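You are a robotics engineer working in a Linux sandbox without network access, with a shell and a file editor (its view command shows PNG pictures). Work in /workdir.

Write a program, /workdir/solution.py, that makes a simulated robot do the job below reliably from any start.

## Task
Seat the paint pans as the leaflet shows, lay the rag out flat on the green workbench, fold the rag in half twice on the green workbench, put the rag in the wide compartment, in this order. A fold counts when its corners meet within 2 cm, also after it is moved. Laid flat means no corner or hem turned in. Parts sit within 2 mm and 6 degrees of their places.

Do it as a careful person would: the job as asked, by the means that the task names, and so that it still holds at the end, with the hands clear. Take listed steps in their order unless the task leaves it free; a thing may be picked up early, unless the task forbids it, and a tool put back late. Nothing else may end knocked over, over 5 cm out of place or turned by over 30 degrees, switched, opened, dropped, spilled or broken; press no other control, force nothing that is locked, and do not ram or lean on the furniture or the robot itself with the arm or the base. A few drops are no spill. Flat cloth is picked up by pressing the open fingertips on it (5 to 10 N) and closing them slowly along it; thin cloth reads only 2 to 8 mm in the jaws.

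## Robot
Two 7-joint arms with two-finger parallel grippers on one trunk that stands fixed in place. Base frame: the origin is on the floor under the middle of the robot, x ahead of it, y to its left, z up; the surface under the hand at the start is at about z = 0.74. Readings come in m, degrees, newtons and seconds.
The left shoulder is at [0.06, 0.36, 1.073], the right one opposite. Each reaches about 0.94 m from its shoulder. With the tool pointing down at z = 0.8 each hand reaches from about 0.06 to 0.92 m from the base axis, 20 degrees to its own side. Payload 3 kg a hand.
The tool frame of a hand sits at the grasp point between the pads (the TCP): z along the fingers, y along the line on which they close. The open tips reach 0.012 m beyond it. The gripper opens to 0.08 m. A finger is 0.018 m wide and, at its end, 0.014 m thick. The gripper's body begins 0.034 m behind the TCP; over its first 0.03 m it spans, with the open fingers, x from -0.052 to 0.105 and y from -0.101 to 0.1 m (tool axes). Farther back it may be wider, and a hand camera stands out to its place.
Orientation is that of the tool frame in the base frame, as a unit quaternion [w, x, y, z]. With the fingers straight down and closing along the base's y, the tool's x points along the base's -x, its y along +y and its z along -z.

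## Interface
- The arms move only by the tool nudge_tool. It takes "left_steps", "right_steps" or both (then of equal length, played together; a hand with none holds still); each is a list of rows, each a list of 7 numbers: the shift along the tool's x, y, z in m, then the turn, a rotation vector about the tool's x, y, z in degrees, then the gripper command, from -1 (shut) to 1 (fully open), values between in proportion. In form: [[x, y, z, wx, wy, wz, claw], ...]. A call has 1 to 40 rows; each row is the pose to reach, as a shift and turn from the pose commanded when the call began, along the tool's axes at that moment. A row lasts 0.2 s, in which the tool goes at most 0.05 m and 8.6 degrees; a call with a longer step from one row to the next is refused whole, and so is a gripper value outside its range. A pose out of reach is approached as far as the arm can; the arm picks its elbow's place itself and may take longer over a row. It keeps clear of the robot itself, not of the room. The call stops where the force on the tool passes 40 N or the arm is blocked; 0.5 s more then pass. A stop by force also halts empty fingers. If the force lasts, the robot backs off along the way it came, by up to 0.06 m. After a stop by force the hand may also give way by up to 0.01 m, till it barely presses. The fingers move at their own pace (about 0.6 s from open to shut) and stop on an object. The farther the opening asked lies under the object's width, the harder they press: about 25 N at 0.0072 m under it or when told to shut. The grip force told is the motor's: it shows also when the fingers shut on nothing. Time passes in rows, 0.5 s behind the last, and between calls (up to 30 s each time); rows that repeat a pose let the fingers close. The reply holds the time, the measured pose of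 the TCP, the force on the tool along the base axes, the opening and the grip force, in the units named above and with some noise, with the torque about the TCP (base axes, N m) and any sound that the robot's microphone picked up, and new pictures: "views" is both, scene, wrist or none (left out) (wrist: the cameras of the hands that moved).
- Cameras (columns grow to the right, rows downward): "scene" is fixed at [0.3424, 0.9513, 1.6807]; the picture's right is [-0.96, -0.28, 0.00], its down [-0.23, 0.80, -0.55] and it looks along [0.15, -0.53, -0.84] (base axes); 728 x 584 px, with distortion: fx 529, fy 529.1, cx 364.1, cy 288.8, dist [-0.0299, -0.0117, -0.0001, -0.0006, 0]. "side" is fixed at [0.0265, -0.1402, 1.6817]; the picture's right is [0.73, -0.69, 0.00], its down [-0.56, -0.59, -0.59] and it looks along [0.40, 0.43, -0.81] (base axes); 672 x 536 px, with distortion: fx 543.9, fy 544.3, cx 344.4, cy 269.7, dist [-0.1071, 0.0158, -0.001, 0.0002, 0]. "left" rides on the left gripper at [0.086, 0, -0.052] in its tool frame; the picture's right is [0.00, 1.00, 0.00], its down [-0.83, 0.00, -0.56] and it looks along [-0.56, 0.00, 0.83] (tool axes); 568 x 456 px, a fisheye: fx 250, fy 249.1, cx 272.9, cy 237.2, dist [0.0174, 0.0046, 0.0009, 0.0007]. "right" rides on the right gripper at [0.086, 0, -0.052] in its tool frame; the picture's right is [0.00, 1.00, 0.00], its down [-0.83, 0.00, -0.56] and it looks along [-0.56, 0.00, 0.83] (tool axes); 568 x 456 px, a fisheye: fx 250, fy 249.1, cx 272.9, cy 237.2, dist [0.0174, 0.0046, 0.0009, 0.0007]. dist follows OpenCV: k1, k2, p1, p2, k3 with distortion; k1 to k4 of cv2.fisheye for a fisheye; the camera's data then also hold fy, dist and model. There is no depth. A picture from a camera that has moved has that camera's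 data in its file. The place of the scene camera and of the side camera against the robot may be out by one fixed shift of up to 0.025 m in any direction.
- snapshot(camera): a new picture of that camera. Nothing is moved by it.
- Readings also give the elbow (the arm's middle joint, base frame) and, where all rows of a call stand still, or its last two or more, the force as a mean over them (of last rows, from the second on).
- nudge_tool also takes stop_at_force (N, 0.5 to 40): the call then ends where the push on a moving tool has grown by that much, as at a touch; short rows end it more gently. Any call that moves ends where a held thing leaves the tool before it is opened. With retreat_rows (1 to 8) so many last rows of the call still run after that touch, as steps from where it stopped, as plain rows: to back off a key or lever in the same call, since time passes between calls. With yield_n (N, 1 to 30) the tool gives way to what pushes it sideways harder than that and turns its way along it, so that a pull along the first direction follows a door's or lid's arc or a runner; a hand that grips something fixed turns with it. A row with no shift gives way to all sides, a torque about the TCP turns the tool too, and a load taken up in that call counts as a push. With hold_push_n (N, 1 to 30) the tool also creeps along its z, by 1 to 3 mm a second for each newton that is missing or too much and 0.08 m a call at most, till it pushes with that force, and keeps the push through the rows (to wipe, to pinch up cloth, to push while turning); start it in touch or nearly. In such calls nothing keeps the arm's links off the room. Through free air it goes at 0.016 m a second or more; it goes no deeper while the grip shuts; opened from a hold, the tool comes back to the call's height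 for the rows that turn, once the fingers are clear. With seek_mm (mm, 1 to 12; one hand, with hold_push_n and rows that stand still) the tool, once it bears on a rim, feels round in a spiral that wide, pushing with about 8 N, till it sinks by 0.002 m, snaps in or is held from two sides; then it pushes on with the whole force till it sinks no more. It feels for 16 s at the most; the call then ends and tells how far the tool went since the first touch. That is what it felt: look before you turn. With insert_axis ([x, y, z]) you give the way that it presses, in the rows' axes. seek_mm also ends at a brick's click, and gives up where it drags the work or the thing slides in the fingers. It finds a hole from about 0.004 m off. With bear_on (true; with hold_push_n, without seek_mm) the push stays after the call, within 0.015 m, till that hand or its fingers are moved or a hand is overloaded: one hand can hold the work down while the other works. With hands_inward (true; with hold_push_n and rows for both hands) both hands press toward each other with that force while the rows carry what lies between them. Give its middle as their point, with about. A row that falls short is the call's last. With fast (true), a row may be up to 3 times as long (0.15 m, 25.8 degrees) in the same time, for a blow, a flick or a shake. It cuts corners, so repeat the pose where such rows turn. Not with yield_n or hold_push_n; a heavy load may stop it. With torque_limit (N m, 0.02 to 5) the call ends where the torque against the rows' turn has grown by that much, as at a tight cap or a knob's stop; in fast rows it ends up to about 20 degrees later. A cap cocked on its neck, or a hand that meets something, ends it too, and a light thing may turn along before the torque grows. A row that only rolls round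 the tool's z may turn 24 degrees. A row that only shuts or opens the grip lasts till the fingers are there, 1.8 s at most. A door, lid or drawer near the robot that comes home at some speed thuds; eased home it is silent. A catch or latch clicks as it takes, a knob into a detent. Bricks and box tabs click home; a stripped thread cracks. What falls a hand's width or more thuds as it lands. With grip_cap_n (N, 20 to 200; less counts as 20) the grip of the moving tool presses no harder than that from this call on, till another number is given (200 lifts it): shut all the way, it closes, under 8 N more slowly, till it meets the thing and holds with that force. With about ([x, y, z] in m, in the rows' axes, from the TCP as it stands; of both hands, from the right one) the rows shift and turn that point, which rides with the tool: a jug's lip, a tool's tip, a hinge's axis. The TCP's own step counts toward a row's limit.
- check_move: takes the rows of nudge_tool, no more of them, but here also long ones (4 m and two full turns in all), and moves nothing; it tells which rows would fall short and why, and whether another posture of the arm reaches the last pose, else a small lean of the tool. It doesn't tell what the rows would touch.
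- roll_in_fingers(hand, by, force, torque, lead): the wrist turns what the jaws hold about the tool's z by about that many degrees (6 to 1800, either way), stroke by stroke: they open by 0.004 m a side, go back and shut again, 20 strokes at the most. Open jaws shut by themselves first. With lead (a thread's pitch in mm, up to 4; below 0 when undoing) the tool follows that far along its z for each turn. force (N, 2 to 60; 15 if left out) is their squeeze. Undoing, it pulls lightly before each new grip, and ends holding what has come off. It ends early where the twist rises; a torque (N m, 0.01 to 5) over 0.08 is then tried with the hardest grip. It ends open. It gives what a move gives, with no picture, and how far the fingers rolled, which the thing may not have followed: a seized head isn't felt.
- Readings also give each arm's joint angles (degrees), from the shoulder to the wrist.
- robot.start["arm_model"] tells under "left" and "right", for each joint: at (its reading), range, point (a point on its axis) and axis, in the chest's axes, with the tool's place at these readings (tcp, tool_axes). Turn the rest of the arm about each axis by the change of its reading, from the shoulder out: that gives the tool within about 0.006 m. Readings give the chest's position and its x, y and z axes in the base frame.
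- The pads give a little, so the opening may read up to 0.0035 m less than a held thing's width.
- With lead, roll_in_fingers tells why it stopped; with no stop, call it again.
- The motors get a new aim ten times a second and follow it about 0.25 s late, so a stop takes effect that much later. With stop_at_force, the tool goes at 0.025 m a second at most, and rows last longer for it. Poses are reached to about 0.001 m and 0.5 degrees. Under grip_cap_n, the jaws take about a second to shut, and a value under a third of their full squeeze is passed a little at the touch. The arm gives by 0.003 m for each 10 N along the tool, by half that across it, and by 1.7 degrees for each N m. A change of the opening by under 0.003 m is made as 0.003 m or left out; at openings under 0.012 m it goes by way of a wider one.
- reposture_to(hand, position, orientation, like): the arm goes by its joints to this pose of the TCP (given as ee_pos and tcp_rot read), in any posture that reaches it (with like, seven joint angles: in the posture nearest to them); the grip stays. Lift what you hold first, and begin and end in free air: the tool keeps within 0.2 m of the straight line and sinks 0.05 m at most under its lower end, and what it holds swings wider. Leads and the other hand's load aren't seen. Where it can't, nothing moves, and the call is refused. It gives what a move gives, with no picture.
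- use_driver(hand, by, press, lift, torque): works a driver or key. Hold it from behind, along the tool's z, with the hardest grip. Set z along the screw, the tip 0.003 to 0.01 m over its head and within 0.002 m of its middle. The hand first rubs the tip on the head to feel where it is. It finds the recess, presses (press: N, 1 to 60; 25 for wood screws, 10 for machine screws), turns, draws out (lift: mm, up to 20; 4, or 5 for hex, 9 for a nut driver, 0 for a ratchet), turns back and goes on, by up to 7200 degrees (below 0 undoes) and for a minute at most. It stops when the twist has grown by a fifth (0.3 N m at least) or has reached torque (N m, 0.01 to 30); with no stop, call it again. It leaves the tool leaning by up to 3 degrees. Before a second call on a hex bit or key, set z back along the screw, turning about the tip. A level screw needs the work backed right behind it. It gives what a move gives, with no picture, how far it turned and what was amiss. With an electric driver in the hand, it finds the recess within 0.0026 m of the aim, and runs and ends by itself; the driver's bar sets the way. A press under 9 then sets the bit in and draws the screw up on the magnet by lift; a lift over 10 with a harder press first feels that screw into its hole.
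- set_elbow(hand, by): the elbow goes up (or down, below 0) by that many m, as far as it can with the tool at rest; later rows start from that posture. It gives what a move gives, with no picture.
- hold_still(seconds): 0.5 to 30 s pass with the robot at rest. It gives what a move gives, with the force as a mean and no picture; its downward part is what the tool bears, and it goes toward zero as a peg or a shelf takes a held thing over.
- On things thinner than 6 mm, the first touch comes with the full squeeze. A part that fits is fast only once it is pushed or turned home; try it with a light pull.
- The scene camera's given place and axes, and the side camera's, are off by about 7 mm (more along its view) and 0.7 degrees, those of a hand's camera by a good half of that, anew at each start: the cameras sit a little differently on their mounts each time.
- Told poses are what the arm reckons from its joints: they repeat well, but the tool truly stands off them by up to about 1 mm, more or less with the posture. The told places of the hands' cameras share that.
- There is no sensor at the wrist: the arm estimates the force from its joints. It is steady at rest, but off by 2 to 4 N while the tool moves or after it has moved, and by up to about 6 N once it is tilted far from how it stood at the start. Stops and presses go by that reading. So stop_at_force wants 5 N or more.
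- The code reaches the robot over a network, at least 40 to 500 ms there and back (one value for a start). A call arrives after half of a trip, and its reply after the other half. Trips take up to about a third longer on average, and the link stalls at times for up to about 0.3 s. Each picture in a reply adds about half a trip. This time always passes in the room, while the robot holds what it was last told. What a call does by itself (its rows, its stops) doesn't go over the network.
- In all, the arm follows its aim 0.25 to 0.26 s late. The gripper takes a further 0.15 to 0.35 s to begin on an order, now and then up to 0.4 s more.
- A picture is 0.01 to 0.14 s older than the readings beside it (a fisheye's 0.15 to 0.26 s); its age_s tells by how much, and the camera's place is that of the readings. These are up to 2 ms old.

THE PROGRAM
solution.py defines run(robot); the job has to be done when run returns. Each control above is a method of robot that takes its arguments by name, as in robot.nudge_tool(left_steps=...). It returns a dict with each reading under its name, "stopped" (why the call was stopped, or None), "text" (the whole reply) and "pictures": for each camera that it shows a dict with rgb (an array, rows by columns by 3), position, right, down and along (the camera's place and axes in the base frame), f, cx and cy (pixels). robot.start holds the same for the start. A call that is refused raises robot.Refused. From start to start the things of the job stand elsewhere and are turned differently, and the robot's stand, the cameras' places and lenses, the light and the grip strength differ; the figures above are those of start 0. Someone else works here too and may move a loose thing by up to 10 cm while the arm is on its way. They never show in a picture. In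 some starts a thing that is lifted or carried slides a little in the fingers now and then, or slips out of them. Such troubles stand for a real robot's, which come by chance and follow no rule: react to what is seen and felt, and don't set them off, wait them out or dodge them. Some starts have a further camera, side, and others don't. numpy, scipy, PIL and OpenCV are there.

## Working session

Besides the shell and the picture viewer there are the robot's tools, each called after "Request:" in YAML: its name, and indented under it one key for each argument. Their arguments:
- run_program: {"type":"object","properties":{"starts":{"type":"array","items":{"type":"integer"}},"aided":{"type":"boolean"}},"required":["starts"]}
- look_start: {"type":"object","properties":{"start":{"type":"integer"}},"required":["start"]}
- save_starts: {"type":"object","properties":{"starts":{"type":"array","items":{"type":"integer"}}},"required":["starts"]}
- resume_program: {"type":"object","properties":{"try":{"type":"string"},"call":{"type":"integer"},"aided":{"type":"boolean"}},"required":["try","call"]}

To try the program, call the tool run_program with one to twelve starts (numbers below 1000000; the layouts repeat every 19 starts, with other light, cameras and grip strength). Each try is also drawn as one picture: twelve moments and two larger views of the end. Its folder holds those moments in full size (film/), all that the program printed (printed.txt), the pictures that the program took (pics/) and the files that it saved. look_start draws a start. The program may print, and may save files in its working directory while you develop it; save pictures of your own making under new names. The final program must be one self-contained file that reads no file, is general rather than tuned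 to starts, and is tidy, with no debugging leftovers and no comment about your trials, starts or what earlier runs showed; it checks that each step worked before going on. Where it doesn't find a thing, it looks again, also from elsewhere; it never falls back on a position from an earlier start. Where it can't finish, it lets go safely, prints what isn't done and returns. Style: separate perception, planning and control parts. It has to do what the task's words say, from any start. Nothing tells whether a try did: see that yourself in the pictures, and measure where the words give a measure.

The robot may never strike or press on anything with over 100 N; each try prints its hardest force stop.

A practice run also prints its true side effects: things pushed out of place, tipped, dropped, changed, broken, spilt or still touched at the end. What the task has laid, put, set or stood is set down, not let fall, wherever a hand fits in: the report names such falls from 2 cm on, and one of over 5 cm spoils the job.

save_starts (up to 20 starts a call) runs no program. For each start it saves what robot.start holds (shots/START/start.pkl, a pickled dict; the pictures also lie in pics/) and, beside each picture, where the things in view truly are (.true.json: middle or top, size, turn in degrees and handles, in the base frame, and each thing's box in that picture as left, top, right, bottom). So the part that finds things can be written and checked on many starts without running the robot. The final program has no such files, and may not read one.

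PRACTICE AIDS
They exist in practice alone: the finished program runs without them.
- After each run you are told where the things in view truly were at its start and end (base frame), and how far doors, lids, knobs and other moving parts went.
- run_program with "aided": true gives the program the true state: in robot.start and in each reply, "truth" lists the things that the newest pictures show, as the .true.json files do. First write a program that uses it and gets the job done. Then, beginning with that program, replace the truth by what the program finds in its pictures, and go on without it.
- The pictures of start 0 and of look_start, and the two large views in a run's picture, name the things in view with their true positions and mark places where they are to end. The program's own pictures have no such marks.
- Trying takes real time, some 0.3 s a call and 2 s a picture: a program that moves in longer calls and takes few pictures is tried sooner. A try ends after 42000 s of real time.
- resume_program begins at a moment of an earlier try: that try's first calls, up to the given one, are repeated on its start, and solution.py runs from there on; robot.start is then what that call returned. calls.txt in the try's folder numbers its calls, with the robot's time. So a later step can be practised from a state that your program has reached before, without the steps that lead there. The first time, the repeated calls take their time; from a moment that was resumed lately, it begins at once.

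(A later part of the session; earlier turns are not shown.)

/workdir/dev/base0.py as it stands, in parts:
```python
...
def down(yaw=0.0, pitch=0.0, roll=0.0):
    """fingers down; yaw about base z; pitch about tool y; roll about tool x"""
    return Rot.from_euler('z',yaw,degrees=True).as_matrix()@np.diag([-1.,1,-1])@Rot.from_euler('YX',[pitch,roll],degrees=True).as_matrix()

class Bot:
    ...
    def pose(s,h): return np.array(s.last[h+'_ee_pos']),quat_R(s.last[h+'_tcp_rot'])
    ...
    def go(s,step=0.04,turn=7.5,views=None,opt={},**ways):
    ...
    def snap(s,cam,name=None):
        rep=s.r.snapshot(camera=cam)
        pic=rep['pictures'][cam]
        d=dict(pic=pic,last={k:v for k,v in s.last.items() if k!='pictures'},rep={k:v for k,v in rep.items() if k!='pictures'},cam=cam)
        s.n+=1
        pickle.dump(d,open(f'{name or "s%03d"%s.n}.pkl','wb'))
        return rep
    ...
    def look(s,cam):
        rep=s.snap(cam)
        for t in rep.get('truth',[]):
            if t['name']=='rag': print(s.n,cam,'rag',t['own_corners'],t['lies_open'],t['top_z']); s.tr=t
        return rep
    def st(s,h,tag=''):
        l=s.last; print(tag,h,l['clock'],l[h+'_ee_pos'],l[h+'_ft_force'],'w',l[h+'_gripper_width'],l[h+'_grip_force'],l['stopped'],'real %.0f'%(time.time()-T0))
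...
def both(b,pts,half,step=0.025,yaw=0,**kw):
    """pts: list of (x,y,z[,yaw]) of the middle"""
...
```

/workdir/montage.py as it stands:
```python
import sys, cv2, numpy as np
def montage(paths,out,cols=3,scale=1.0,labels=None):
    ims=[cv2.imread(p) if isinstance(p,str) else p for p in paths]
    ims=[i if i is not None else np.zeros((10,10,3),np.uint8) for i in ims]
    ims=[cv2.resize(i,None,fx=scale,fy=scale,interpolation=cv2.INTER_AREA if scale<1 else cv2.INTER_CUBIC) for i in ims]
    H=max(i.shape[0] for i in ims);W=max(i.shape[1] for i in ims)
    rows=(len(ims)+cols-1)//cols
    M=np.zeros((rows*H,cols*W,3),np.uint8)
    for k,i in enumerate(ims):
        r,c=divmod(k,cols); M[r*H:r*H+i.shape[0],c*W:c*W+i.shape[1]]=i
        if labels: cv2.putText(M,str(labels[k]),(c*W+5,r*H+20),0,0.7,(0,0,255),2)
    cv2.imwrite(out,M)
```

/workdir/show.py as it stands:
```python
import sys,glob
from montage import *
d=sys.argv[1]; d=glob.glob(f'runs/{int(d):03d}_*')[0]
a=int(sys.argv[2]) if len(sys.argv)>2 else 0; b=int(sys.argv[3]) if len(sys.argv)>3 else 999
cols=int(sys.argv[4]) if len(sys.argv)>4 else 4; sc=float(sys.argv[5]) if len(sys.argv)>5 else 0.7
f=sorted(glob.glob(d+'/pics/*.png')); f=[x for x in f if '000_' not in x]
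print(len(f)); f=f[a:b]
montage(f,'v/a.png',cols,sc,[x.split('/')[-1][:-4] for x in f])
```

View /workdir/v/a.png

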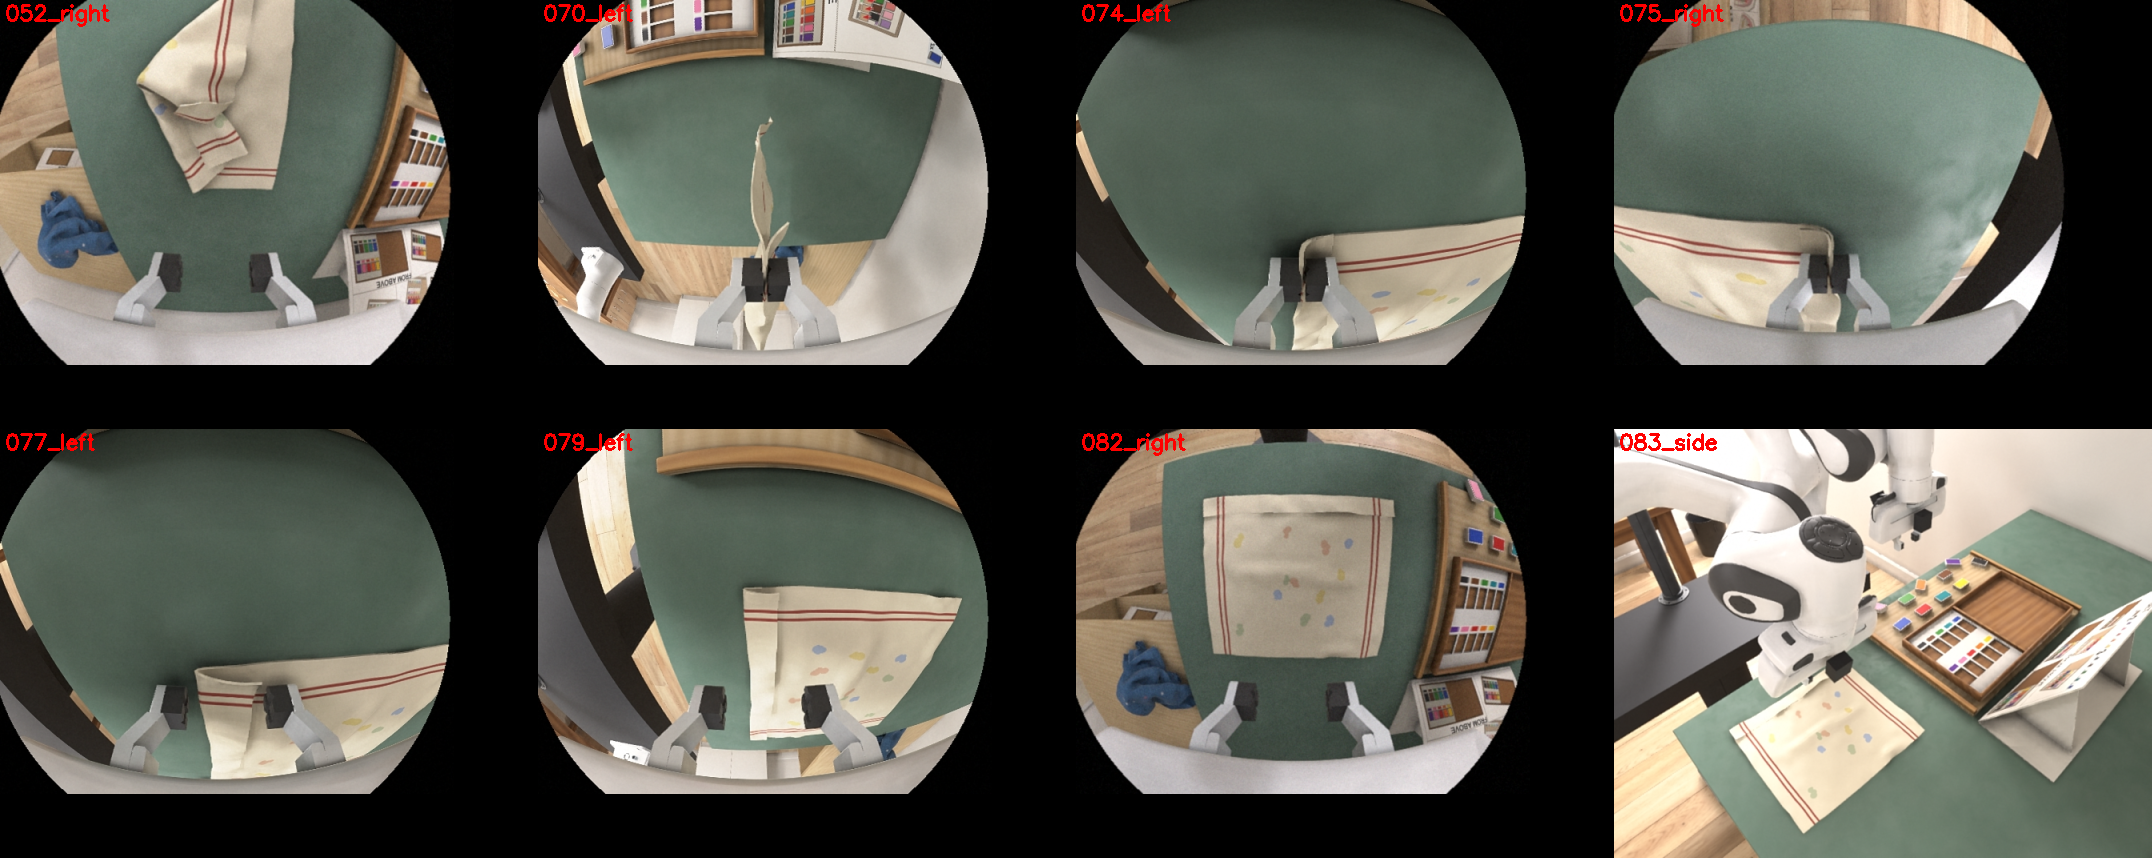

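```bash
cd /workdir && sed -n 8,22p runs/007*/calls.txt; cat > dev/e2.py <<'E'
def run(robot):
    b=Bot(robot); b.grip={'left':-1,'right':-1}; half=0.1365
    both(b,[(0.36,0.05,1.08)],half-0.003); b.st('left');b.st('right')
    both(b,[(0.36,0.05,1.02),(0.48,0.05,0.86),(0.64,0.05,0.78),(0.68,0.05,0.758)],half-0.003); b.st('left');b.st('right'); b.look('left')
    b.go(left=[(None,None,0)],right=[(None,None,0)]); b.look('left')
    both(b,[(0.68,0.05,0.85)],half); b.look('left')
    b.go(left=[([0.45,0.3,1.0],down(-60))],right=[([0.55,0.04,0.98],down(0,15))]); b.look('right')
E
cat dev/base0.py dev/e2.py > solution.py
```

```text
8 15.3 s hold_still
9 16.6 s nudge_tool
10 16.7 s snapshot
11 19.2 s nudge_tool
12 19.3 s snapshot
13 21.6 s nudge_tool
14 21.7 s snapshot
15 21.9 s snapshot
16 22.1 s snapshot
17 24.8 s hold_still
18 24.9 s snapshot
19 27.4 s nudge_tool
20 30.8 s nudge_tool
21 35.4 s nudge_tool
22 36.5 s nudge_tool
```

```bash
cd /workdir && sed -n 46,54p runs/007*/calls.txt
```

```text
46 91.1 s nudge_tool
47 95.3 s nudge_tool
48 100.0 s nudge_tool
49 105.4 s nudge_tool
50 107.6 s nudge_tool
51 107.7 s snapshot
52 112.5 s nudge_tool
53 113.3 s nudge_tool
54 113.5 s snapshot
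```

Request:
resume_program:
  try: "007_start1"
  call: 50
  aided: true

```text
start 1: the program ran to its end; ended at 125 s after 10 calls; force stops 0; side effects: none; picture: runs/008_start1/film.png
truly, at the start (base frame, m): yellow paint pan middle [0.408, 0.63, 0.756], turned 1.0 degrees; orange paint pan middle [0.33, 0.54, 0.756], turned 36.0 degrees; red paint pan middle [0.408, 0.466, 0.756], turned 0.0 degrees; pink paint pan middle [0.315, 0.387, 0.755], turned 90.0 degrees; purple paint pan middle [0.321, 0.699, 0.756], turned -43.0 degrees; blue paint pan middle [0.408, 0.384, 0.756], turned 3.0 degrees; teal paint pan middle [0.408, 0.548, 0.756], turned -3.0 degrees; green paint pan middle [0.345, 0.466, 0.756], turned -1.0 degrees; brown paint pan middle [0.345, 0.63, 0.756], turned 0.0 degrees; black paint pan middle [0.377, 0.76, 0.756], turned 108.0 degrees; rag middle [0.515, 0.011, 0.767], its own corners [[0.563, 0.024, 0.741], [0.497, 0.104, 0.741], [0.566, 0.063, 0.797], [0.497, -0.11, 0.741]], 21% lying open; green workbench top [0.707, 0.518, 0.74], turned 90.0 degrees; wide compartment top [0.577, 0.641, 0.755], turned 90.0 degrees; paint board middle [0.515, 0.548, 0.75], turned -90.0 degrees; sketch box middle [0.577, 0.548, 0.761], turned -90.0 degrees
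truly, at the end (base frame, m): yellow paint pan middle [0.408, 0.63, 0.756], turned 1.0 degrees; orange paint pan middle [0.33, 0.54, 0.756], turned 36.0 degrees; red paint pan middle [0.408, 0.466, 0.756], turned 0.0 degrees; pink paint pan middle [0.315, 0.387, 0.755], turned 90.0 degrees; purple paint pan middle [0.321, 0.699, 0.756], turned -43.0 degrees; blue paint pan middle [0.408, 0.384, 0.756], turned 3.0 degrees; teal paint pan middle [0.408, 0.548, 0.756], turned -3.0 degrees; green paint pan middle [0.345, 0.466, 0.756], turned -1.0 degrees; brown paint pan middle [0.345, 0.63, 0.756], turned 0.0 degrees; black paint pan middle [0.377, 0.76, 0.756], turned 108.0 degrees; rag middle [0.566, 0.048, 0.743], its own corners [[0.472, -0.109, 0.741], [0.663, -0.102, 0.741], [0.716, 0.2, 0.741], [0.474, 0.192, 0.741]], 80% lying open; green workbench top [0.707, 0.518, 0.74], turned 90.0 degrees; wide compartment top [0.577, 0.641, 0.755], turned 90.0 degrees; sketch box middle [0.577, 0.548, 0.761], turned -90.0 degrees; paint board middle [0.515, 0.548, 0.75], turned -90.0 degrees
 left 111.7 [0.3609, 0.1838, 1.0795] [-0.6, 0.0, -1.3] w 0.0023 36.1 None real 125
 right 111.7 [0.3606, -0.084, 1.0797] [0.0, -2.1, -1.0] w 0.0023 36.2 None real 125
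 left 117.9 [0.68, 0.1834, 0.7586] [-2.3, 1.5, -0.3] w 0.0023 36.2 None real 147
 right 117.9 [0.679, -0.0842, 0.7598] [-0.6, -1.8, 1.0] w 0.0023 36.0 None real 147
1 left rag [[0.472, -0.109, 0.741], [0.664, -0.101, 0.741], [0.692, 0.203, 0.741], [0.474, 0.192, 0.741]] 0.78 0.761
2 left rag [[0.472, -0.109, 0.741], [0.663, -0.102, 0.741], [0.716, 0.2, 0.741], [0.474, 0.192, 0.741]] 0.8 0.76
3 left rag [[0.472, -0.109, 0.741], [0.663, -0.102, 0.741], [0.716, 0.2, 0.741], [0.474, 0.192, 0.741]] 0.8 0.76
4 right rag [[0.472, -0.109, 0.741], [0.663, -0.102, 0.741], [0.716, 0.2, 0.741], [0.474, 0.192, 0.741]] 0.8 0.76
```

```bash
cd /workdir; tail -2 runs/008*/calls.txt; python3 show.py 8 0 9 4 0.8
```

```text
59 124.9 s nudge_tool
60 125.0 s snapshot
4
```

View /workdir/v/a.png

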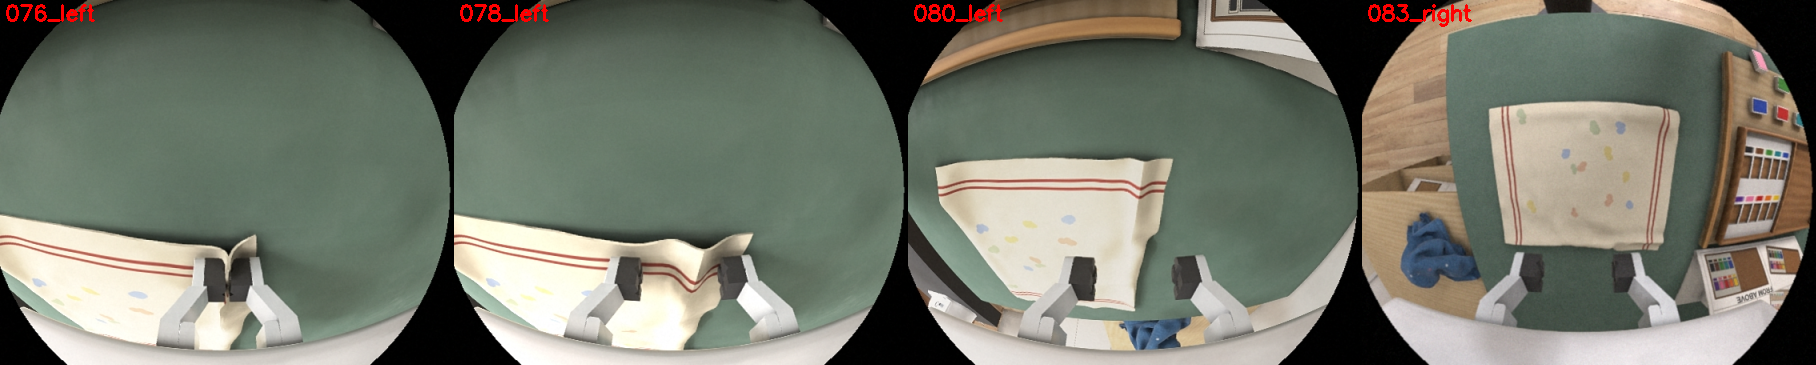

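```bash
cd /workdir && cat >> dev/base0.py <<'E'
def pinch2(b,P,width,push=7,n=3,z=0.74):
    """P: {hand:(xy,R)} both hands together"""
    g=2*width/0.08-1
    b.go(**{h:[([xy[0],xy[1],z+0.07],R,g),([xy[0],xy[1],z+0.018],R,g)] for h,(xy,R) in P.items()})
    b.last=b.r.nudge_tool(**{h+'_steps':[[0,0,0,0,0,0,g]]*7 for h in P},hold_push_n=push)
    for h in P: b.st(h,'press')
    rows=[[0,0,0,0,0,0,float(x)] for x in np.linspace(g,-1,n+1)[1:]]+[[0,0,0,0,0,0,-1]]*2
    b.last=b.r.nudge_tool(**{h+'_steps':rows for h in P},hold_push_n=push)
    for h in P: b.st(h,'shut'); b.grip[h]=-1
def hem(b,cl,cr,inw,a,d):
    u=cr[:2]-cl[:2]; u/=np.linalg.norm(u); n=np.array([u[1],-u[0]])
    if n@(inw[:2]-cl[:2])<0: n=-n
    yaw=np.degrees(np.arctan2(u[1],u[0]))
    pl=cl[:2]+a*u+d*n; pr=cr[:2]-a*u+d*n
    return {'left':(pl,down(yaw)),'right':(pr,down(yaw+180))},(pl+pr)/2,np.linalg.norm(pl-pr)/2,yaw+90
E
cat > dev/e2.py <<'E'
def run(robot):
    b=Bot(robot); b.look('right')
    c=np.array(b.tr['own_corners']); m=np.array(b.tr['centre'])
    P,mid,half,yaw=hem(b,c[3],c[0],m,0.015,0.010)
    both(b,[(*mid,0.9,yaw)],half)
    pinch2(b,P,0.03); b.look('left'); b.look('right')
    both(b,[(*mid,0.765),(mid[0]-0.12,mid[1],0.765)],half,step=0.015); b.st('left');b.st('right'); b.look('left'); b.look('right')
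    both(b,[(mid[0]-0.13,mid[1],0.757)],half,step=0.015)
    b.go(left=[(None,None,-0.2)],right=[(None,None,-0.2)]); b.look('left')
    both(b,[(mid[0]-0.13,mid[1],0.85)],half); b.look('left')
    b.go(left=[([0.45,0.3,1.0],down(-60))],right=[([0.5,0.04,0.98],down(0,15))]); b.look('right')
E
cat dev/base0.py dev/e2.py > solution.py
```

```text
(no output)
```

Request:
resume_program:
  try: "008_start1"
  call: 59
  aided: true

```text
start 1: the program ran to its end; ended at 150 s after 17 calls; force stops 0; side effects: none; picture: runs/009_start1/film.png
truly, at the start (base frame, m): yellow paint pan middle [0.408, 0.63, 0.756], turned 1.0 degrees; orange paint pan middle [0.33, 0.54, 0.756], turned 36.0 degrees; red paint pan middle [0.408, 0.466, 0.756], turned 0.0 degrees; pink paint pan middle [0.315, 0.387, 0.755], turned 90.0 degrees; purple paint pan middle [0.321, 0.699, 0.756], turned -43.0 degrees; blue paint pan middle [0.408, 0.384, 0.756], turned 3.0 degrees; teal paint pan middle [0.408, 0.548, 0.756], turned -3.0 degrees; green paint pan middle [0.345, 0.466, 0.756], turned -1.0 degrees; brown paint pan middle [0.345, 0.63, 0.756], turned 0.0 degrees; black paint pan middle [0.377, 0.76, 0.756], turned 108.0 degrees; rag middle [0.515, 0.011, 0.767], its own corners [[0.563, 0.024, 0.741], [0.497, 0.104, 0.741], [0.566, 0.063, 0.797], [0.497, -0.11, 0.741]], 21% lying open; green workbench top [0.707, 0.518, 0.74], turned 90.0 degrees; wide compartment top [0.577, 0.641, 0.755], turned 90.0 degrees; paint board middle [0.515, 0.548, 0.75], turned -90.0 degrees; sketch box middle [0.577, 0.548, 0.761], turned -90.0 degrees
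truly, at the end (base frame, m): yellow paint pan middle [0.408, 0.63, 0.756], turned 1.0 degrees; orange paint pan middle [0.33, 0.54, 0.756], turned 36.0 degrees; red paint pan middle [0.408, 0.466, 0.756], turned 0.0 degrees; pink paint pan middle [0.315, 0.387, 0.755], turned 90.0 degrees; purple paint pan middle [0.321, 0.699, 0.756], turned -43.0 degrees; blue paint pan middle [0.408, 0.384, 0.756], turned 3.0 degrees; teal paint pan middle [0.408, 0.548, 0.756], turned -3.0 degrees; green paint pan middle [0.345, 0.466, 0.756], turned -1.0 degrees; brown paint pan middle [0.345, 0.63, 0.756], turned 0.0 degrees; black paint pan middle [0.377, 0.76, 0.756], turned 108.0 degrees; rag middle [0.573, 0.048, 0.743], its own corners [[0.48, -0.11, 0.741], [0.664, -0.102, 0.742], [0.719, 0.201, 0.741], [0.486, 0.192, 0.741]], 79% lying open; green workbench top [0.707, 0.518, 0.74], turned 90.0 degrees; wide compartment top [0.577, 0.641, 0.755], turned 90.0 degrees; sketch box middle [0.577, 0.548, 0.761], turned -90.0 degrees; paint board middle [0.515, 0.548, 0.75], turned -90.0 degrees
1 right rag [[0.472, -0.109, 0.741], [0.663, -0.102, 0.741], [0.716, 0.2, 0.741], [0.474, 0.192, 0.741]] 0.8 0.76
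press left 132.1 [0.4837, 0.1774, 0.7547] [0.2, 1.3, 7.2] w 0.0304 0.6 None real 64
press right 132.1 [0.4827, -0.0934, 0.755] [0.5, -1.0, 7.6] w 0.0296 0.1 None real 64
shut left 139.0 [0.4841, 0.1774, 0.7549] [-1.4, 0.6, 6.6] w 0.0 0.5 None real 84
shut right 139.0 [0.4823, -0.0935, 0.7551] [-1.6, -1.9, 7.5] w 0.0002 1.7 None real 84
2 left rag [[0.483, -0.109, 0.74], [0.664, -0.102, 0.742], [0.719, 0.201, 0.741], [0.49, 0.191, 0.74]] 0.78 0.762
3 right rag [[0.483, -0.109, 0.74], [0.664, -0.102, 0.742], [0.719, 0.201, 0.741], [0.49, 0.191, 0.74]] 0.78 0.762
 left 141.8 [0.3634, 0.177, 0.7641] [1.0, 1.6, 0.6] w 0.0 0.1 None real 91
 right 141.8 [0.3634, -0.0946, 0.7623] [1.0, -0.7, -2.4] w 0.0 0.0 None real 91
4 left rag [[0.48, -0.11, 0.741], [0.664, -0.102, 0.742], [0.719, 0.201, 0.741], [0.486, 0.192, 0.741]] 0.79 0.762
5 right rag [[0.48, -0.11, 0.741], [0.664, -0.102, 0.742], [0.719, 0.201, 0.741], [0.486, 0.192, 0.741]] 0.79 0.762
6 left rag [[0.48, -0.11, 0.741], [0.664, -0.102, 0.742], [0.719, 0.201, 0.741], [0.486, 0.192, 0.741]] 0.79 0.762
7 left rag [[0.48, -0.11, 0.741], [0.664, -0.102, 0.742], [0.719, 0.201, 0.741], [0.486, 0.192, 0.741]] 0.79 0.762
8 right rag [[0.48, -0.11, 0.741], [0.664, -0.102, 0.742], [0.719, 0.201, 0.741], [0.486, 0.192, 0.741]] 0.79 0.762
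```

```bash
cd /workdir; tail -2 runs/009*/calls.txt; python3 show.py 9 1 9 4 0.8
```

```text
75 149.3 s nudge_tool
76 149.4 s snapshot
8
```

View /workdir/v/a.png

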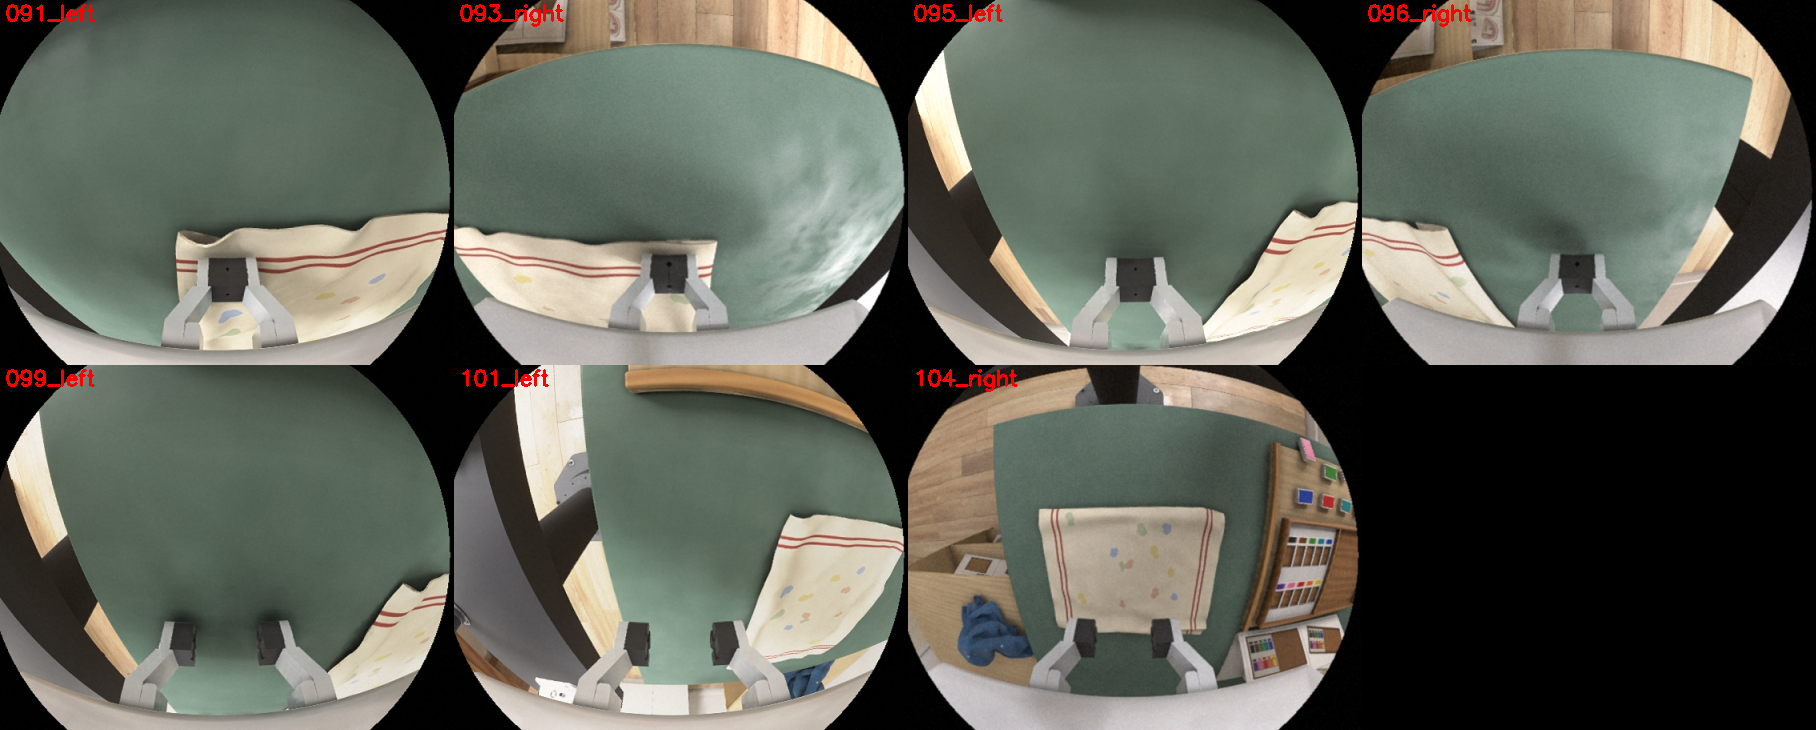

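```bash
cd /workdir && cat >> dev/base0.py <<'E'
def G(w): return 2*w/0.08-1
def ptest(b,h,xy,R,width,widths,push=7,cap=None,lift=0.03,tag='',verbose=False):
    g=G(width); z=0.74
    b.go(**{h:[([xy[0],xy[1],z+0.06],R,g),([xy[0],xy[1],z+0.018],R,g)]})
    b.last=b.r.nudge_tool(**{h+'_steps':[[0,0,0,0,0,0,g]]*7},hold_push_n=push)
    t=b.last['clock']; z0=b.last[h+'_ee_pos'][2]
    kw={} if cap is None else dict(grip_cap_n=cap)
    rows=[[0,0,0,0,0,0,G(w)] for w in widths]
    if verbose:
        for r in rows: b.last=b.r.nudge_tool(**{h+'_steps':[r]},hold_push_n=push,**kw); b.st(h,'  row')
    else: b.last=b.r.nudge_tool(**{h+'_steps':rows},hold_push_n=push,**kw)
    b.grip[h]=-1
    s=f"{tag} z {z0} t {b.last['clock']-t:.1f} w {b.last[h+'_gripper_width']} F {b.last[h+'_grip_force']}"
    p,_=b.pose(h)
    b.go(**{h:[(p+[0,0,lift],None,None,4)]})
    print(s,'| lifted w',b.last[h+'_gripper_width'],b.last[h+'_grip_force'])
    b.snap(h)
    b.go(**{h:[(p+[0,0,0.002],None,None,3)]})
    b.go(**{h:[(None,None,G(width+0.005)),(None,None,None,2),(p+[0,0,0.05],)]})
E
cat > dev/e2.py <<'E'
def run(robot):
    b=Bot(robot)
    X=0.656
    b.go(right=[([0.6,-0.09,0.9],down(90))])
    ptest(b,'right',(X-0.010,-0.095),down(90),0.03,[0.024,0.018,0.013,0,0],tag='A',verbose=True)
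    ptest(b,'right',(X-0.010,-0.02),down(90),0.03,[0,0],tag='B')
    ptest(b,'right',(X-0.015,0.05),down(90),0.04,[0,0],cap=40,tag='C')
    b.go(right=[([0.55,-0.15,0.95],down(90))],left=[([0.6,0.2,0.9],down(-90))])
    ptest(b,'left',(X-0.018,0.18),down(-90),0.022,[0.017,0.013,0,0],tag='D')
    ptest(b,'left',(X-0.006,0.11),down(-90),0.022,[0.017,0.013,0,0],tag='E')
E
cat dev/base0.py dev/e2.py > solution.py
```

```text
(no output)
```

Request:
resume_program:
  try: "007_start1"
  call: 62

```text
start 1: the program ran to its end; ended at 191 s after 41 calls; force stops 0; side effects: none; picture: runs/010_start1/film.png
truly, at the start (base frame, m): yellow paint pan middle [0.408, 0.63, 0.756], turned 1.0 degrees; orange paint pan middle [0.33, 0.54, 0.756], turned 36.0 degrees; red paint pan middle [0.408, 0.466, 0.756], turned 0.0 degrees; pink paint pan middle [0.315, 0.387, 0.755], turned 90.0 degrees; purple paint pan middle [0.321, 0.699, 0.756], turned -43.0 degrees; blue paint pan middle [0.408, 0.384, 0.756], turned 3.0 degrees; teal paint pan middle [0.408, 0.548, 0.756], turned -3.0 degrees; green paint pan middle [0.345, 0.466, 0.756], turned -1.0 degrees; brown paint pan middle [0.345, 0.63, 0.756], turned 0.0 degrees; black paint pan middle [0.377, 0.76, 0.756], turned 108.0 degrees; rag middle [0.515, 0.011, 0.767], its own corners [[0.563, 0.024, 0.741], [0.497, 0.104, 0.741], [0.566, 0.063, 0.797], [0.497, -0.11, 0.741]], 21% lying open; green workbench top [0.707, 0.518, 0.74], turned 90.0 degrees; wide compartment top [0.577, 0.641, 0.755], turned 90.0 degrees; paint board middle [0.515, 0.548, 0.75], turned -90.0 degrees; sketch box middle [0.577, 0.548, 0.761], turned -90.0 degrees
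truly, at the end (base frame, m): yellow paint pan middle [0.408, 0.63, 0.756], turned 1.0 degrees; orange paint pan middle [0.33, 0.54, 0.756], turned 36.0 degrees; red paint pan middle [0.408, 0.466, 0.756], turned 0.0 degrees; pink paint pan middle [0.315, 0.387, 0.755], turned 90.0 degrees; purple paint pan middle [0.321, 0.699, 0.756], turned -43.0 degrees; blue paint pan middle [0.408, 0.384, 0.756], turned 3.0 degrees; teal paint pan middle [0.408, 0.548, 0.756], turned -3.0 degrees; green paint pan middle [0.345, 0.466, 0.756], turned -1.0 degrees; brown paint pan middle [0.345, 0.63, 0.756], turned 0.0 degrees; black paint pan middle [0.377, 0.76, 0.756], turned 108.0 degrees; rag middle [0.52, 0.045, 0.742], its own corners [[0.677, -0.106, 0.741], [0.426, -0.111, 0.751], [0.42, 0.2, 0.752], [0.67, 0.196, 0.741]], 89% lying open; green workbench top [0.707, 0.518, 0.74], turned 90.0 degrees; wide compartment top [0.577, 0.641, 0.755], turned 90.0 degrees; blue t-shirt middle [0.765, -0.329, 0.735], its own corners (two of the hem, then the upper outer ends) [[0.77, -0.248, 0.702], [0.788, -0.324, 0.701], [0.667, -0.345, 0.701], [0.838, -0.268, 0.703]], the middle of its top edge [0.712, -0.421, 0.702], 17% lying open; paint leaflet middle [0.828, 0.502, 0.873], turned -92.0 degrees; sketch box middle [0.577, 0.548, 0.761], turned -90.0 degrees
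  row right 129.2 [0.6466, -0.0955, 0.7541] [-2.0, -1.6, 6.6] w 0.0237 1.0 None real 43
  row right 130.8 [0.647, -0.0952, 0.7542] [-1.5, -1.7, 7.6] w 0.0176 0.1 None real 47
  row right 132.0 [0.647, -0.0951, 0.7542] [-1.3, -1.2, 5.8] w 0.0111 2.2 None real 50
  row right 133.8 [0.6471, -0.0949, 0.7542] [-1.9, -2.0, 7.6] w 0.0 28.0 None real 55
  row right 134.6 [0.6471, -0.0949, 0.7542] [-1.9, -2.0, 7.5] w 0.0 28.1 None real 57
STOP stopped in row 3 (right hand): the held thing left the tool; the commanded pose is now the measured one
A z 0.754 t 6.4 w 0.0 F 28.1 | lifted w 0.0 28.1
STOP stopped in row 3 (right hand): the held thing left the tool; the commanded pose is now the measured one
B z 0.7541 t 5.8 w 0.0019 F 3.1 | lifted w 0.0008 0.2
C z 0.754 t 2.6 w 0.0078 F 23.5 | lifted w 0.0076 22.9
D z 0.7539 t 2.9 w 0.0 F 27.8 | lifted w 0.0 28.0
E z 0.754 t 2.3 w 0.0 F 28.1 | lifted w 0.0 27.6
```

```bash
cd /workdir; cat > crop.py <<'E'
import sys,glob
from montage import *
d=glob.glob(f'runs/{int(sys.argv[1]):03d}_*')[0]
a=int(sys.argv[2]) if len(sys.argv)>2 else 0; b=int(sys.argv[3]) if len(sys.argv)>3 else 999
f=sorted(glob.glob(d+'/pics/*.png')); f=[x for x in f if '000_' not in x][a:b]
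montage([cv2.imread(x)[230:420,150:400] for x in f],'v/a.png',5,1.5,[x.split('/')[-1][:-4] for x in f])
E
python3 crop.py 10
```

```text
(no output)
```

View /workdir/v/a.png

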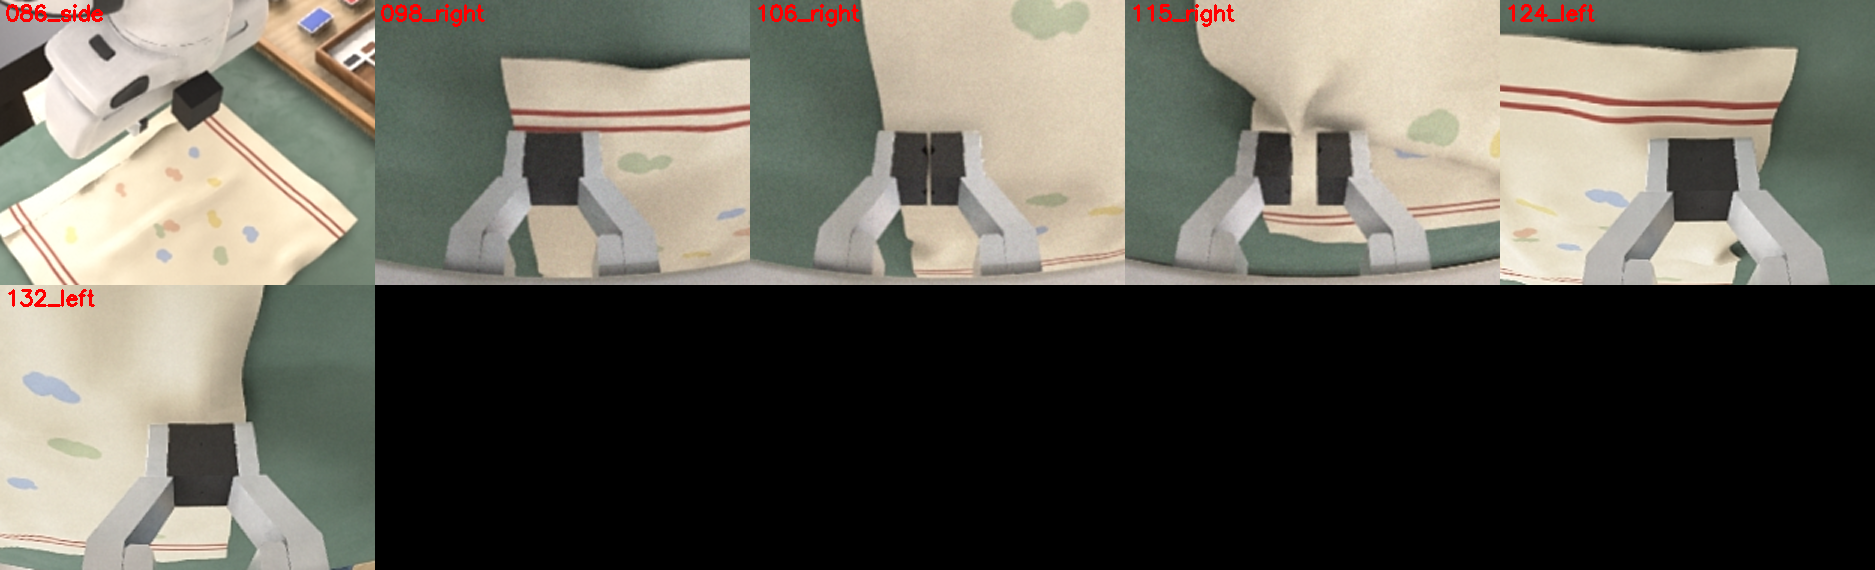

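```bash
cd /workdir && cat >> dev/base0.py <<'E'
def pinch3(b,P,width,push=7,z=0.74,cap=60):
    g=G(width)
    b.go(**{h:[([xy[0],xy[1],z+0.07],R,g),([xy[0],xy[1],z+0.018],R,g)] for h,(xy,R) in P.items()})
    b.last=b.r.nudge_tool(**{h+'_steps':[[0,0,0,0,0,0,g]]*7 for h in P},hold_push_n=push)
    for h in P: b.st(h,'press')
    rows=[[0,0,0,0,0,0,-1]]*2
    b.last=b.r.nudge_tool(**{h+'_steps':rows for h in P},hold_push_n=push,grip_cap_n=cap)
    for h in P: b.st(h,'shut'); b.grip[h]=-1
def spread(b,hands,fwd,width,push=5,n=8):
    b.last=b.r.nudge_tool(**{h+'_steps':[[0,0,0,0,0,0,-1]]*6 for h in hands},hold_push_n=push)
    for h in hands: b.st(h,'press')
    kw={}
    for h in hands:
        _,R=b.pose(h); d=R.T@np.array([fwd[0],fwd[1],0.])
        kw[h+'_steps']=[[*map(float,d*w/2),0,0,0,G(float(w))] for w in np.linspace(0.012,width,n)]
        kw[h+'_steps']+=[kw[h+'_steps'][-1]]*2
        b.grip[h]=G(width)
    b.last=b.r.nudge_tool(**kw,hold_push_n=push)
    for h in hands: b.st(h,'spread')
E
cat > dev/e2.py <<'E'
def run(robot):
    b=Bot(robot); b.look('right')
    c=np.array(b.tr['own_corners']); m=np.array(b.tr['centre'])
    P,mid,half,yaw=hem(b,c[3],c[0],m,0.022,0.027)
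    half=0.126
    both(b,[(*mid,0.9,yaw)],half)
    pinch3(b,P,0.042); b.look('left'); b.look('right')
    both(b,[(*mid,0.80),(0.5,0.05,1.05),(0.32,0.05,1.06)],half,step=0.025); b.look('left'); b.last=robot.hold_still(seconds=1.0)
    both(b,[(0.33,0.05,1.035),(0.43,0.05,1.0)],half,step=0.015);b.look('left')
    both(b,[(0.53,0.05,0.90),(0.66,0.05,0.79),(0.69,0.05,0.77),(0.69,0.05,0.76)],half,step=0.02); b.look('left'); b.look('right')
    spread(b,['left','right'],(1,0),0.05); b.look('left'); b.look('right')
    both(b,[(0.715,0.05,0.85)],half)
    b.go(left=[([0.45,0.3,1.0],down(-60))],right=[([0.58,0.04,0.98],down(0,15))]); b.look('right')
E
cat dev/base0.py dev/e2.py > solution.py
```

```text
(no output)
```

Request:
resume_program:
  try: "007_start1"
  call: 62
  aided: true

```text
start 1: the program ran to its end; ended at 160 s after 23 calls; force stops 0; side effects: none; picture: runs/011_start1/film.png
truly, at the start (base frame, m): yellow paint pan middle [0.408, 0.63, 0.756], turned 1.0 degrees; orange paint pan middle [0.33, 0.54, 0.756], turned 36.0 degrees; red paint pan middle [0.408, 0.466, 0.756], turned 0.0 degrees; pink paint pan middle [0.315, 0.387, 0.755], turned 90.0 degrees; purple paint pan middle [0.321, 0.699, 0.756], turned -43.0 degrees; blue paint pan middle [0.408, 0.384, 0.756], turned 3.0 degrees; teal paint pan middle [0.408, 0.548, 0.756], turned -3.0 degrees; green paint pan middle [0.345, 0.466, 0.756], turned -1.0 degrees; brown paint pan middle [0.345, 0.63, 0.756], turned 0.0 degrees; black paint pan middle [0.377, 0.76, 0.756], turned 108.0 degrees; rag middle [0.515, 0.011, 0.767], its own corners [[0.563, 0.024, 0.741], [0.497, 0.104, 0.741], [0.566, 0.063, 0.797], [0.497, -0.11, 0.741]], 21% lying open; green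 workbench top [0.707, 0.518, 0.74], turned 90.0 degrees; wide compartment top [0.577, 0.641, 0.755], turned 90.0 degrees; paint board middle [0.515, 0.548, 0.75], turned -90.0 degrees; sketch box middle [0.577, 0.548, 0.761], turned -90.0 degrees
truly, at the end (base frame, m): yellow paint pan middle [0.408, 0.63, 0.756], turned 1.0 degrees; orange paint pan middle [0.33, 0.54, 0.756], turned 36.0 degrees; red paint pan middle [0.408, 0.466, 0.756], turned 0.0 degrees; pink paint pan middle [0.315, 0.387, 0.755], turned 90.0 degrees; purple paint pan middle [0.321, 0.699, 0.756], turned -43.0 degrees; blue paint pan middle [0.408, 0.384, 0.756], turned 3.0 degrees; teal paint pan middle [0.408, 0.548, 0.756], turned -3.0 degrees; green paint pan middle [0.345, 0.466, 0.756], turned -1.0 degrees; brown paint pan middle [0.345, 0.63, 0.756], turned 0.0 degrees; black paint pan middle [0.377, 0.76, 0.756], turned 108.0 degrees; rag middle [0.585, 0.054, 0.742], its own corners [[0.744, -0.099, 0.741], [0.431, -0.103, 0.741], [0.427, 0.213, 0.741], [0.74, 0.204, 0.741]], 97% lying open; green workbench top [0.707, 0.518, 0.74], turned 90.0 degrees; wide compartment top [0.577, 0.641, 0.755], turned 90.0 degrees; sketch box middle [0.577, 0.548, 0.761], turned -90.0 degrees; paint board middle [0.515, 0.548, 0.75], turned -90.0 degrees
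1 right rag [[0.654, -0.117, 0.741], [0.405, -0.107, 0.749], [0.405, 0.2, 0.753], [0.658, 0.198, 0.741]] 0.89 0.753
press left 128.7 [0.6313, 0.1753, 0.754] [-2.2, 1.3, 7.6] w 0.0403 0.4 None real 11
press right 128.7 [0.6279, -0.0938, 0.7544] [-1.4, -2.5, 6.7] w 0.0403 0.0 None real 11
shut left 134.5 [0.6311, 0.1754, 0.754] [-1.0, 1.2, 6.6] w 0.0027 10.0 None real 30
shut right 134.5 [0.6278, -0.0935, 0.7543] [-1.0, -0.8, 7.4] w 0.0023 36.1 None real 30
2 left rag [[0.641, -0.116, 0.741], [0.423, -0.109, 0.751], [0.425, 0.203, 0.753], [0.645, 0.199, 0.741]] 0.82 0.757
3 right rag [[0.641, -0.116, 0.741], [0.423, -0.109, 0.751], [0.425, 0.203, 0.753], [0.645, 0.199, 0.741]] 0.82 0.757
4 left rag [[0.327, -0.099, 1.033], [0.291, -0.1, 0.781], [0.303, 0.213, 0.78], [0.325, 0.199, 1.033]] 0.13 1.063
5 left rag [[0.437, -0.098, 0.972], [0.379, -0.102, 0.741], [0.369, 0.211, 0.741], [0.435, 0.2, 0.971]] 0.23 1.002
6 left rag [[0.703, -0.098, 0.741], [0.421, -0.101, 0.741], [0.422, 0.216, 0.741], [0.706, 0.199, 0.741]] 0.9 0.768
7 right rag [[0.703, -0.098, 0.741], [0.421, -0.101, 0.741], [0.422, 0.216, 0.741], [0.706, 0.199, 0.741]] 0.9 0.768
press left 152.2 [0.6903, 0.1762, 0.7542] [-1.7, 2.0, 5.2] w 0.0027 9.9 None real 96
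press right 152.2 [0.69, -0.0761, 0.7544] [1.1, -0.3, 3.2] w 0.0023 36.1 None real 96
spread left 154.8 [0.7151, 0.1751, 0.7541] [-3.5, -0.8, 5.7] w 0.0502 0.0 None real 104
spread right 154.8 [0.7152, -0.0761, 0.7542] [-2.0, -1.9, 4.7] w 0.0493 0.0 None real 104
8 left rag [[0.744, -0.097, 0.741], [0.431, -0.103, 0.741], [0.427, 0.213, 0.741], [0.742, 0.197, 0.741]] 0.97 0.757
9 right rag [[0.744, -0.097, 0.741], [0.431, -0.103, 0.741], [0.427, 0.213, 0.741], [0.742, 0.197, 0.741]] 0.97 0.757
10 right rag [[0.744, -0.099, 0.741], [0.431, -0.103, 0.741], [0.427, 0.213, 0.741], [0.74, 0.204, 0.741]] 0.97 0.757
```

```bash
cd /workdir; tail -2 runs/011*/calls.txt; python3 show.py 11 2 19 5 0.7
```

```text
84 160.0 s nudge_tool
85 160.2 s snapshot
11
```

View /workdir/v/a.png

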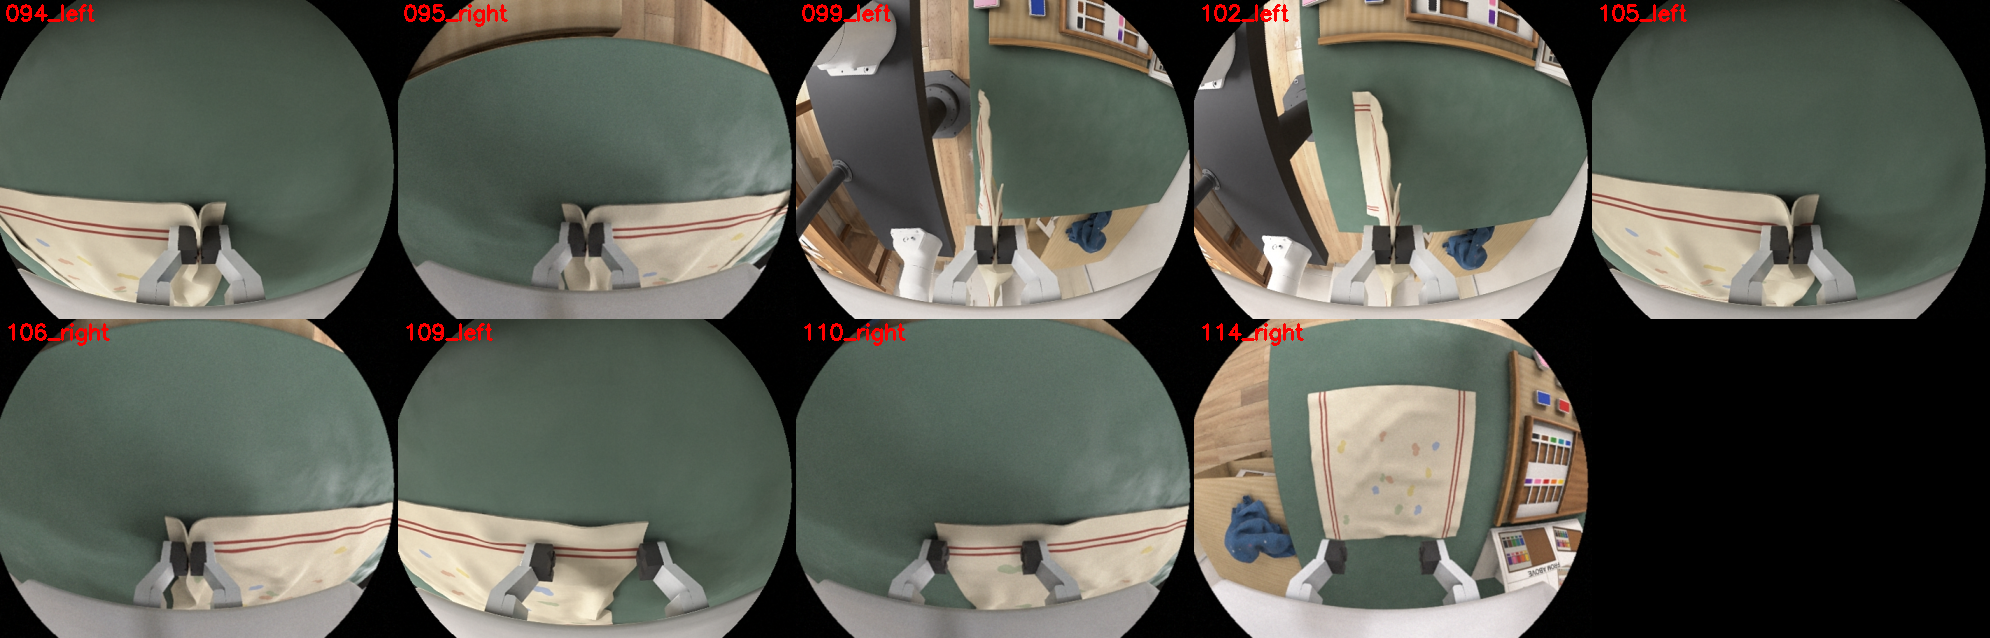

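```bash
cd /workdir && cat >> dev/base0.py <<'E'
def lean(R,fwd,deg):
    """top of the hand leans toward fwd"""
    ax=np.cross([0,0,1.],[fwd[0],fwd[1],0.]); ax/=np.linalg.norm(ax)
    return Rot.from_rotvec(ax*np.radians(deg)).as_matrix()@R
def both2(b,pts,half,fwd,step=0.02,**kw):
    """pts: (x,y,z,yaw,lean,grip)"""
    L=[];R=[]
    for p in pts:
        yw=p[3]
        v=np.array([-np.sin(np.radians(yw)),np.cos(np.radians(yw)),0])*half
        g=p[5] if len(p)>5 else None
        L.append((np.array(p[:3])+v,lean(down(yw-90),fwd,p[4]),g));R.append((np.array(p[:3])-v,lean(down(yw+90),fwd,p[4]),g))
    b.go(left=L,right=R,step=step,**kw)
def meet(b):
    c=np.array(b.tr['own_corners'])
    print('   d01 %.0f d32 %.0f d03 %.0f d12 %.0f d02 %.0f d13 %.0f'%tuple(1000*np.linalg.norm(c[i]-c[j]) for i,j in[(0,1),(3,2),(0,3),(1,2),(0,2),(1,3)]))
E
cat > dev/e2.py <<'E'
def run(robot):
    b=Bot(robot); b.look('right')
    c=np.array(b.tr['own_corners']); m=np.array(b.tr['centre'])
    P,mid,half,yaw=hem(b,(c[3]+c[2])/2,(c[0]+c[1])/2,m,0.022,0.0)
    both(b,[(*mid,0.9,yaw)],half)
    pinch3(b,P,0.05); b.look('left'); b.look('right')
    y=mid[1]
    both(b,[(*mid,0.80),(*mid,0.92),(0.66,y,0.92)],half,step=0.02); b.look('left');meet(b)
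    both(b,[(0.64,y,0.90),(0.56,y,0.865)],half,step=0.015);b.look('left');meet(b)
    both2(b,[(0.49,y,0.80,0,10),(0.44,y,0.77,0,20)],half,(-1,0)); b.look('left'); meet(b)
    both2(b,[(0.435,y,0.77,0,20,G(0.02)),(0.425,y,0.772,0,20,G(0.03)),(0.42,y,0.775,0,20,G(0.03))],half,(-1,0)); b.look('left'); meet(b)
    both2(b,[(0.39,y,0.80,0,20),(0.39,y,0.87,0,0)],half,(-1,0)); b.look('left'); meet(b)
    b.go(left=[([0.45,0.3,1.0],down(-60))],right=[([0.52,0.04,0.95],down(0,15))]); b.look('right')
E
cat dev/base0.py dev/e2.py > solution.py
```

```text
(no output)
```

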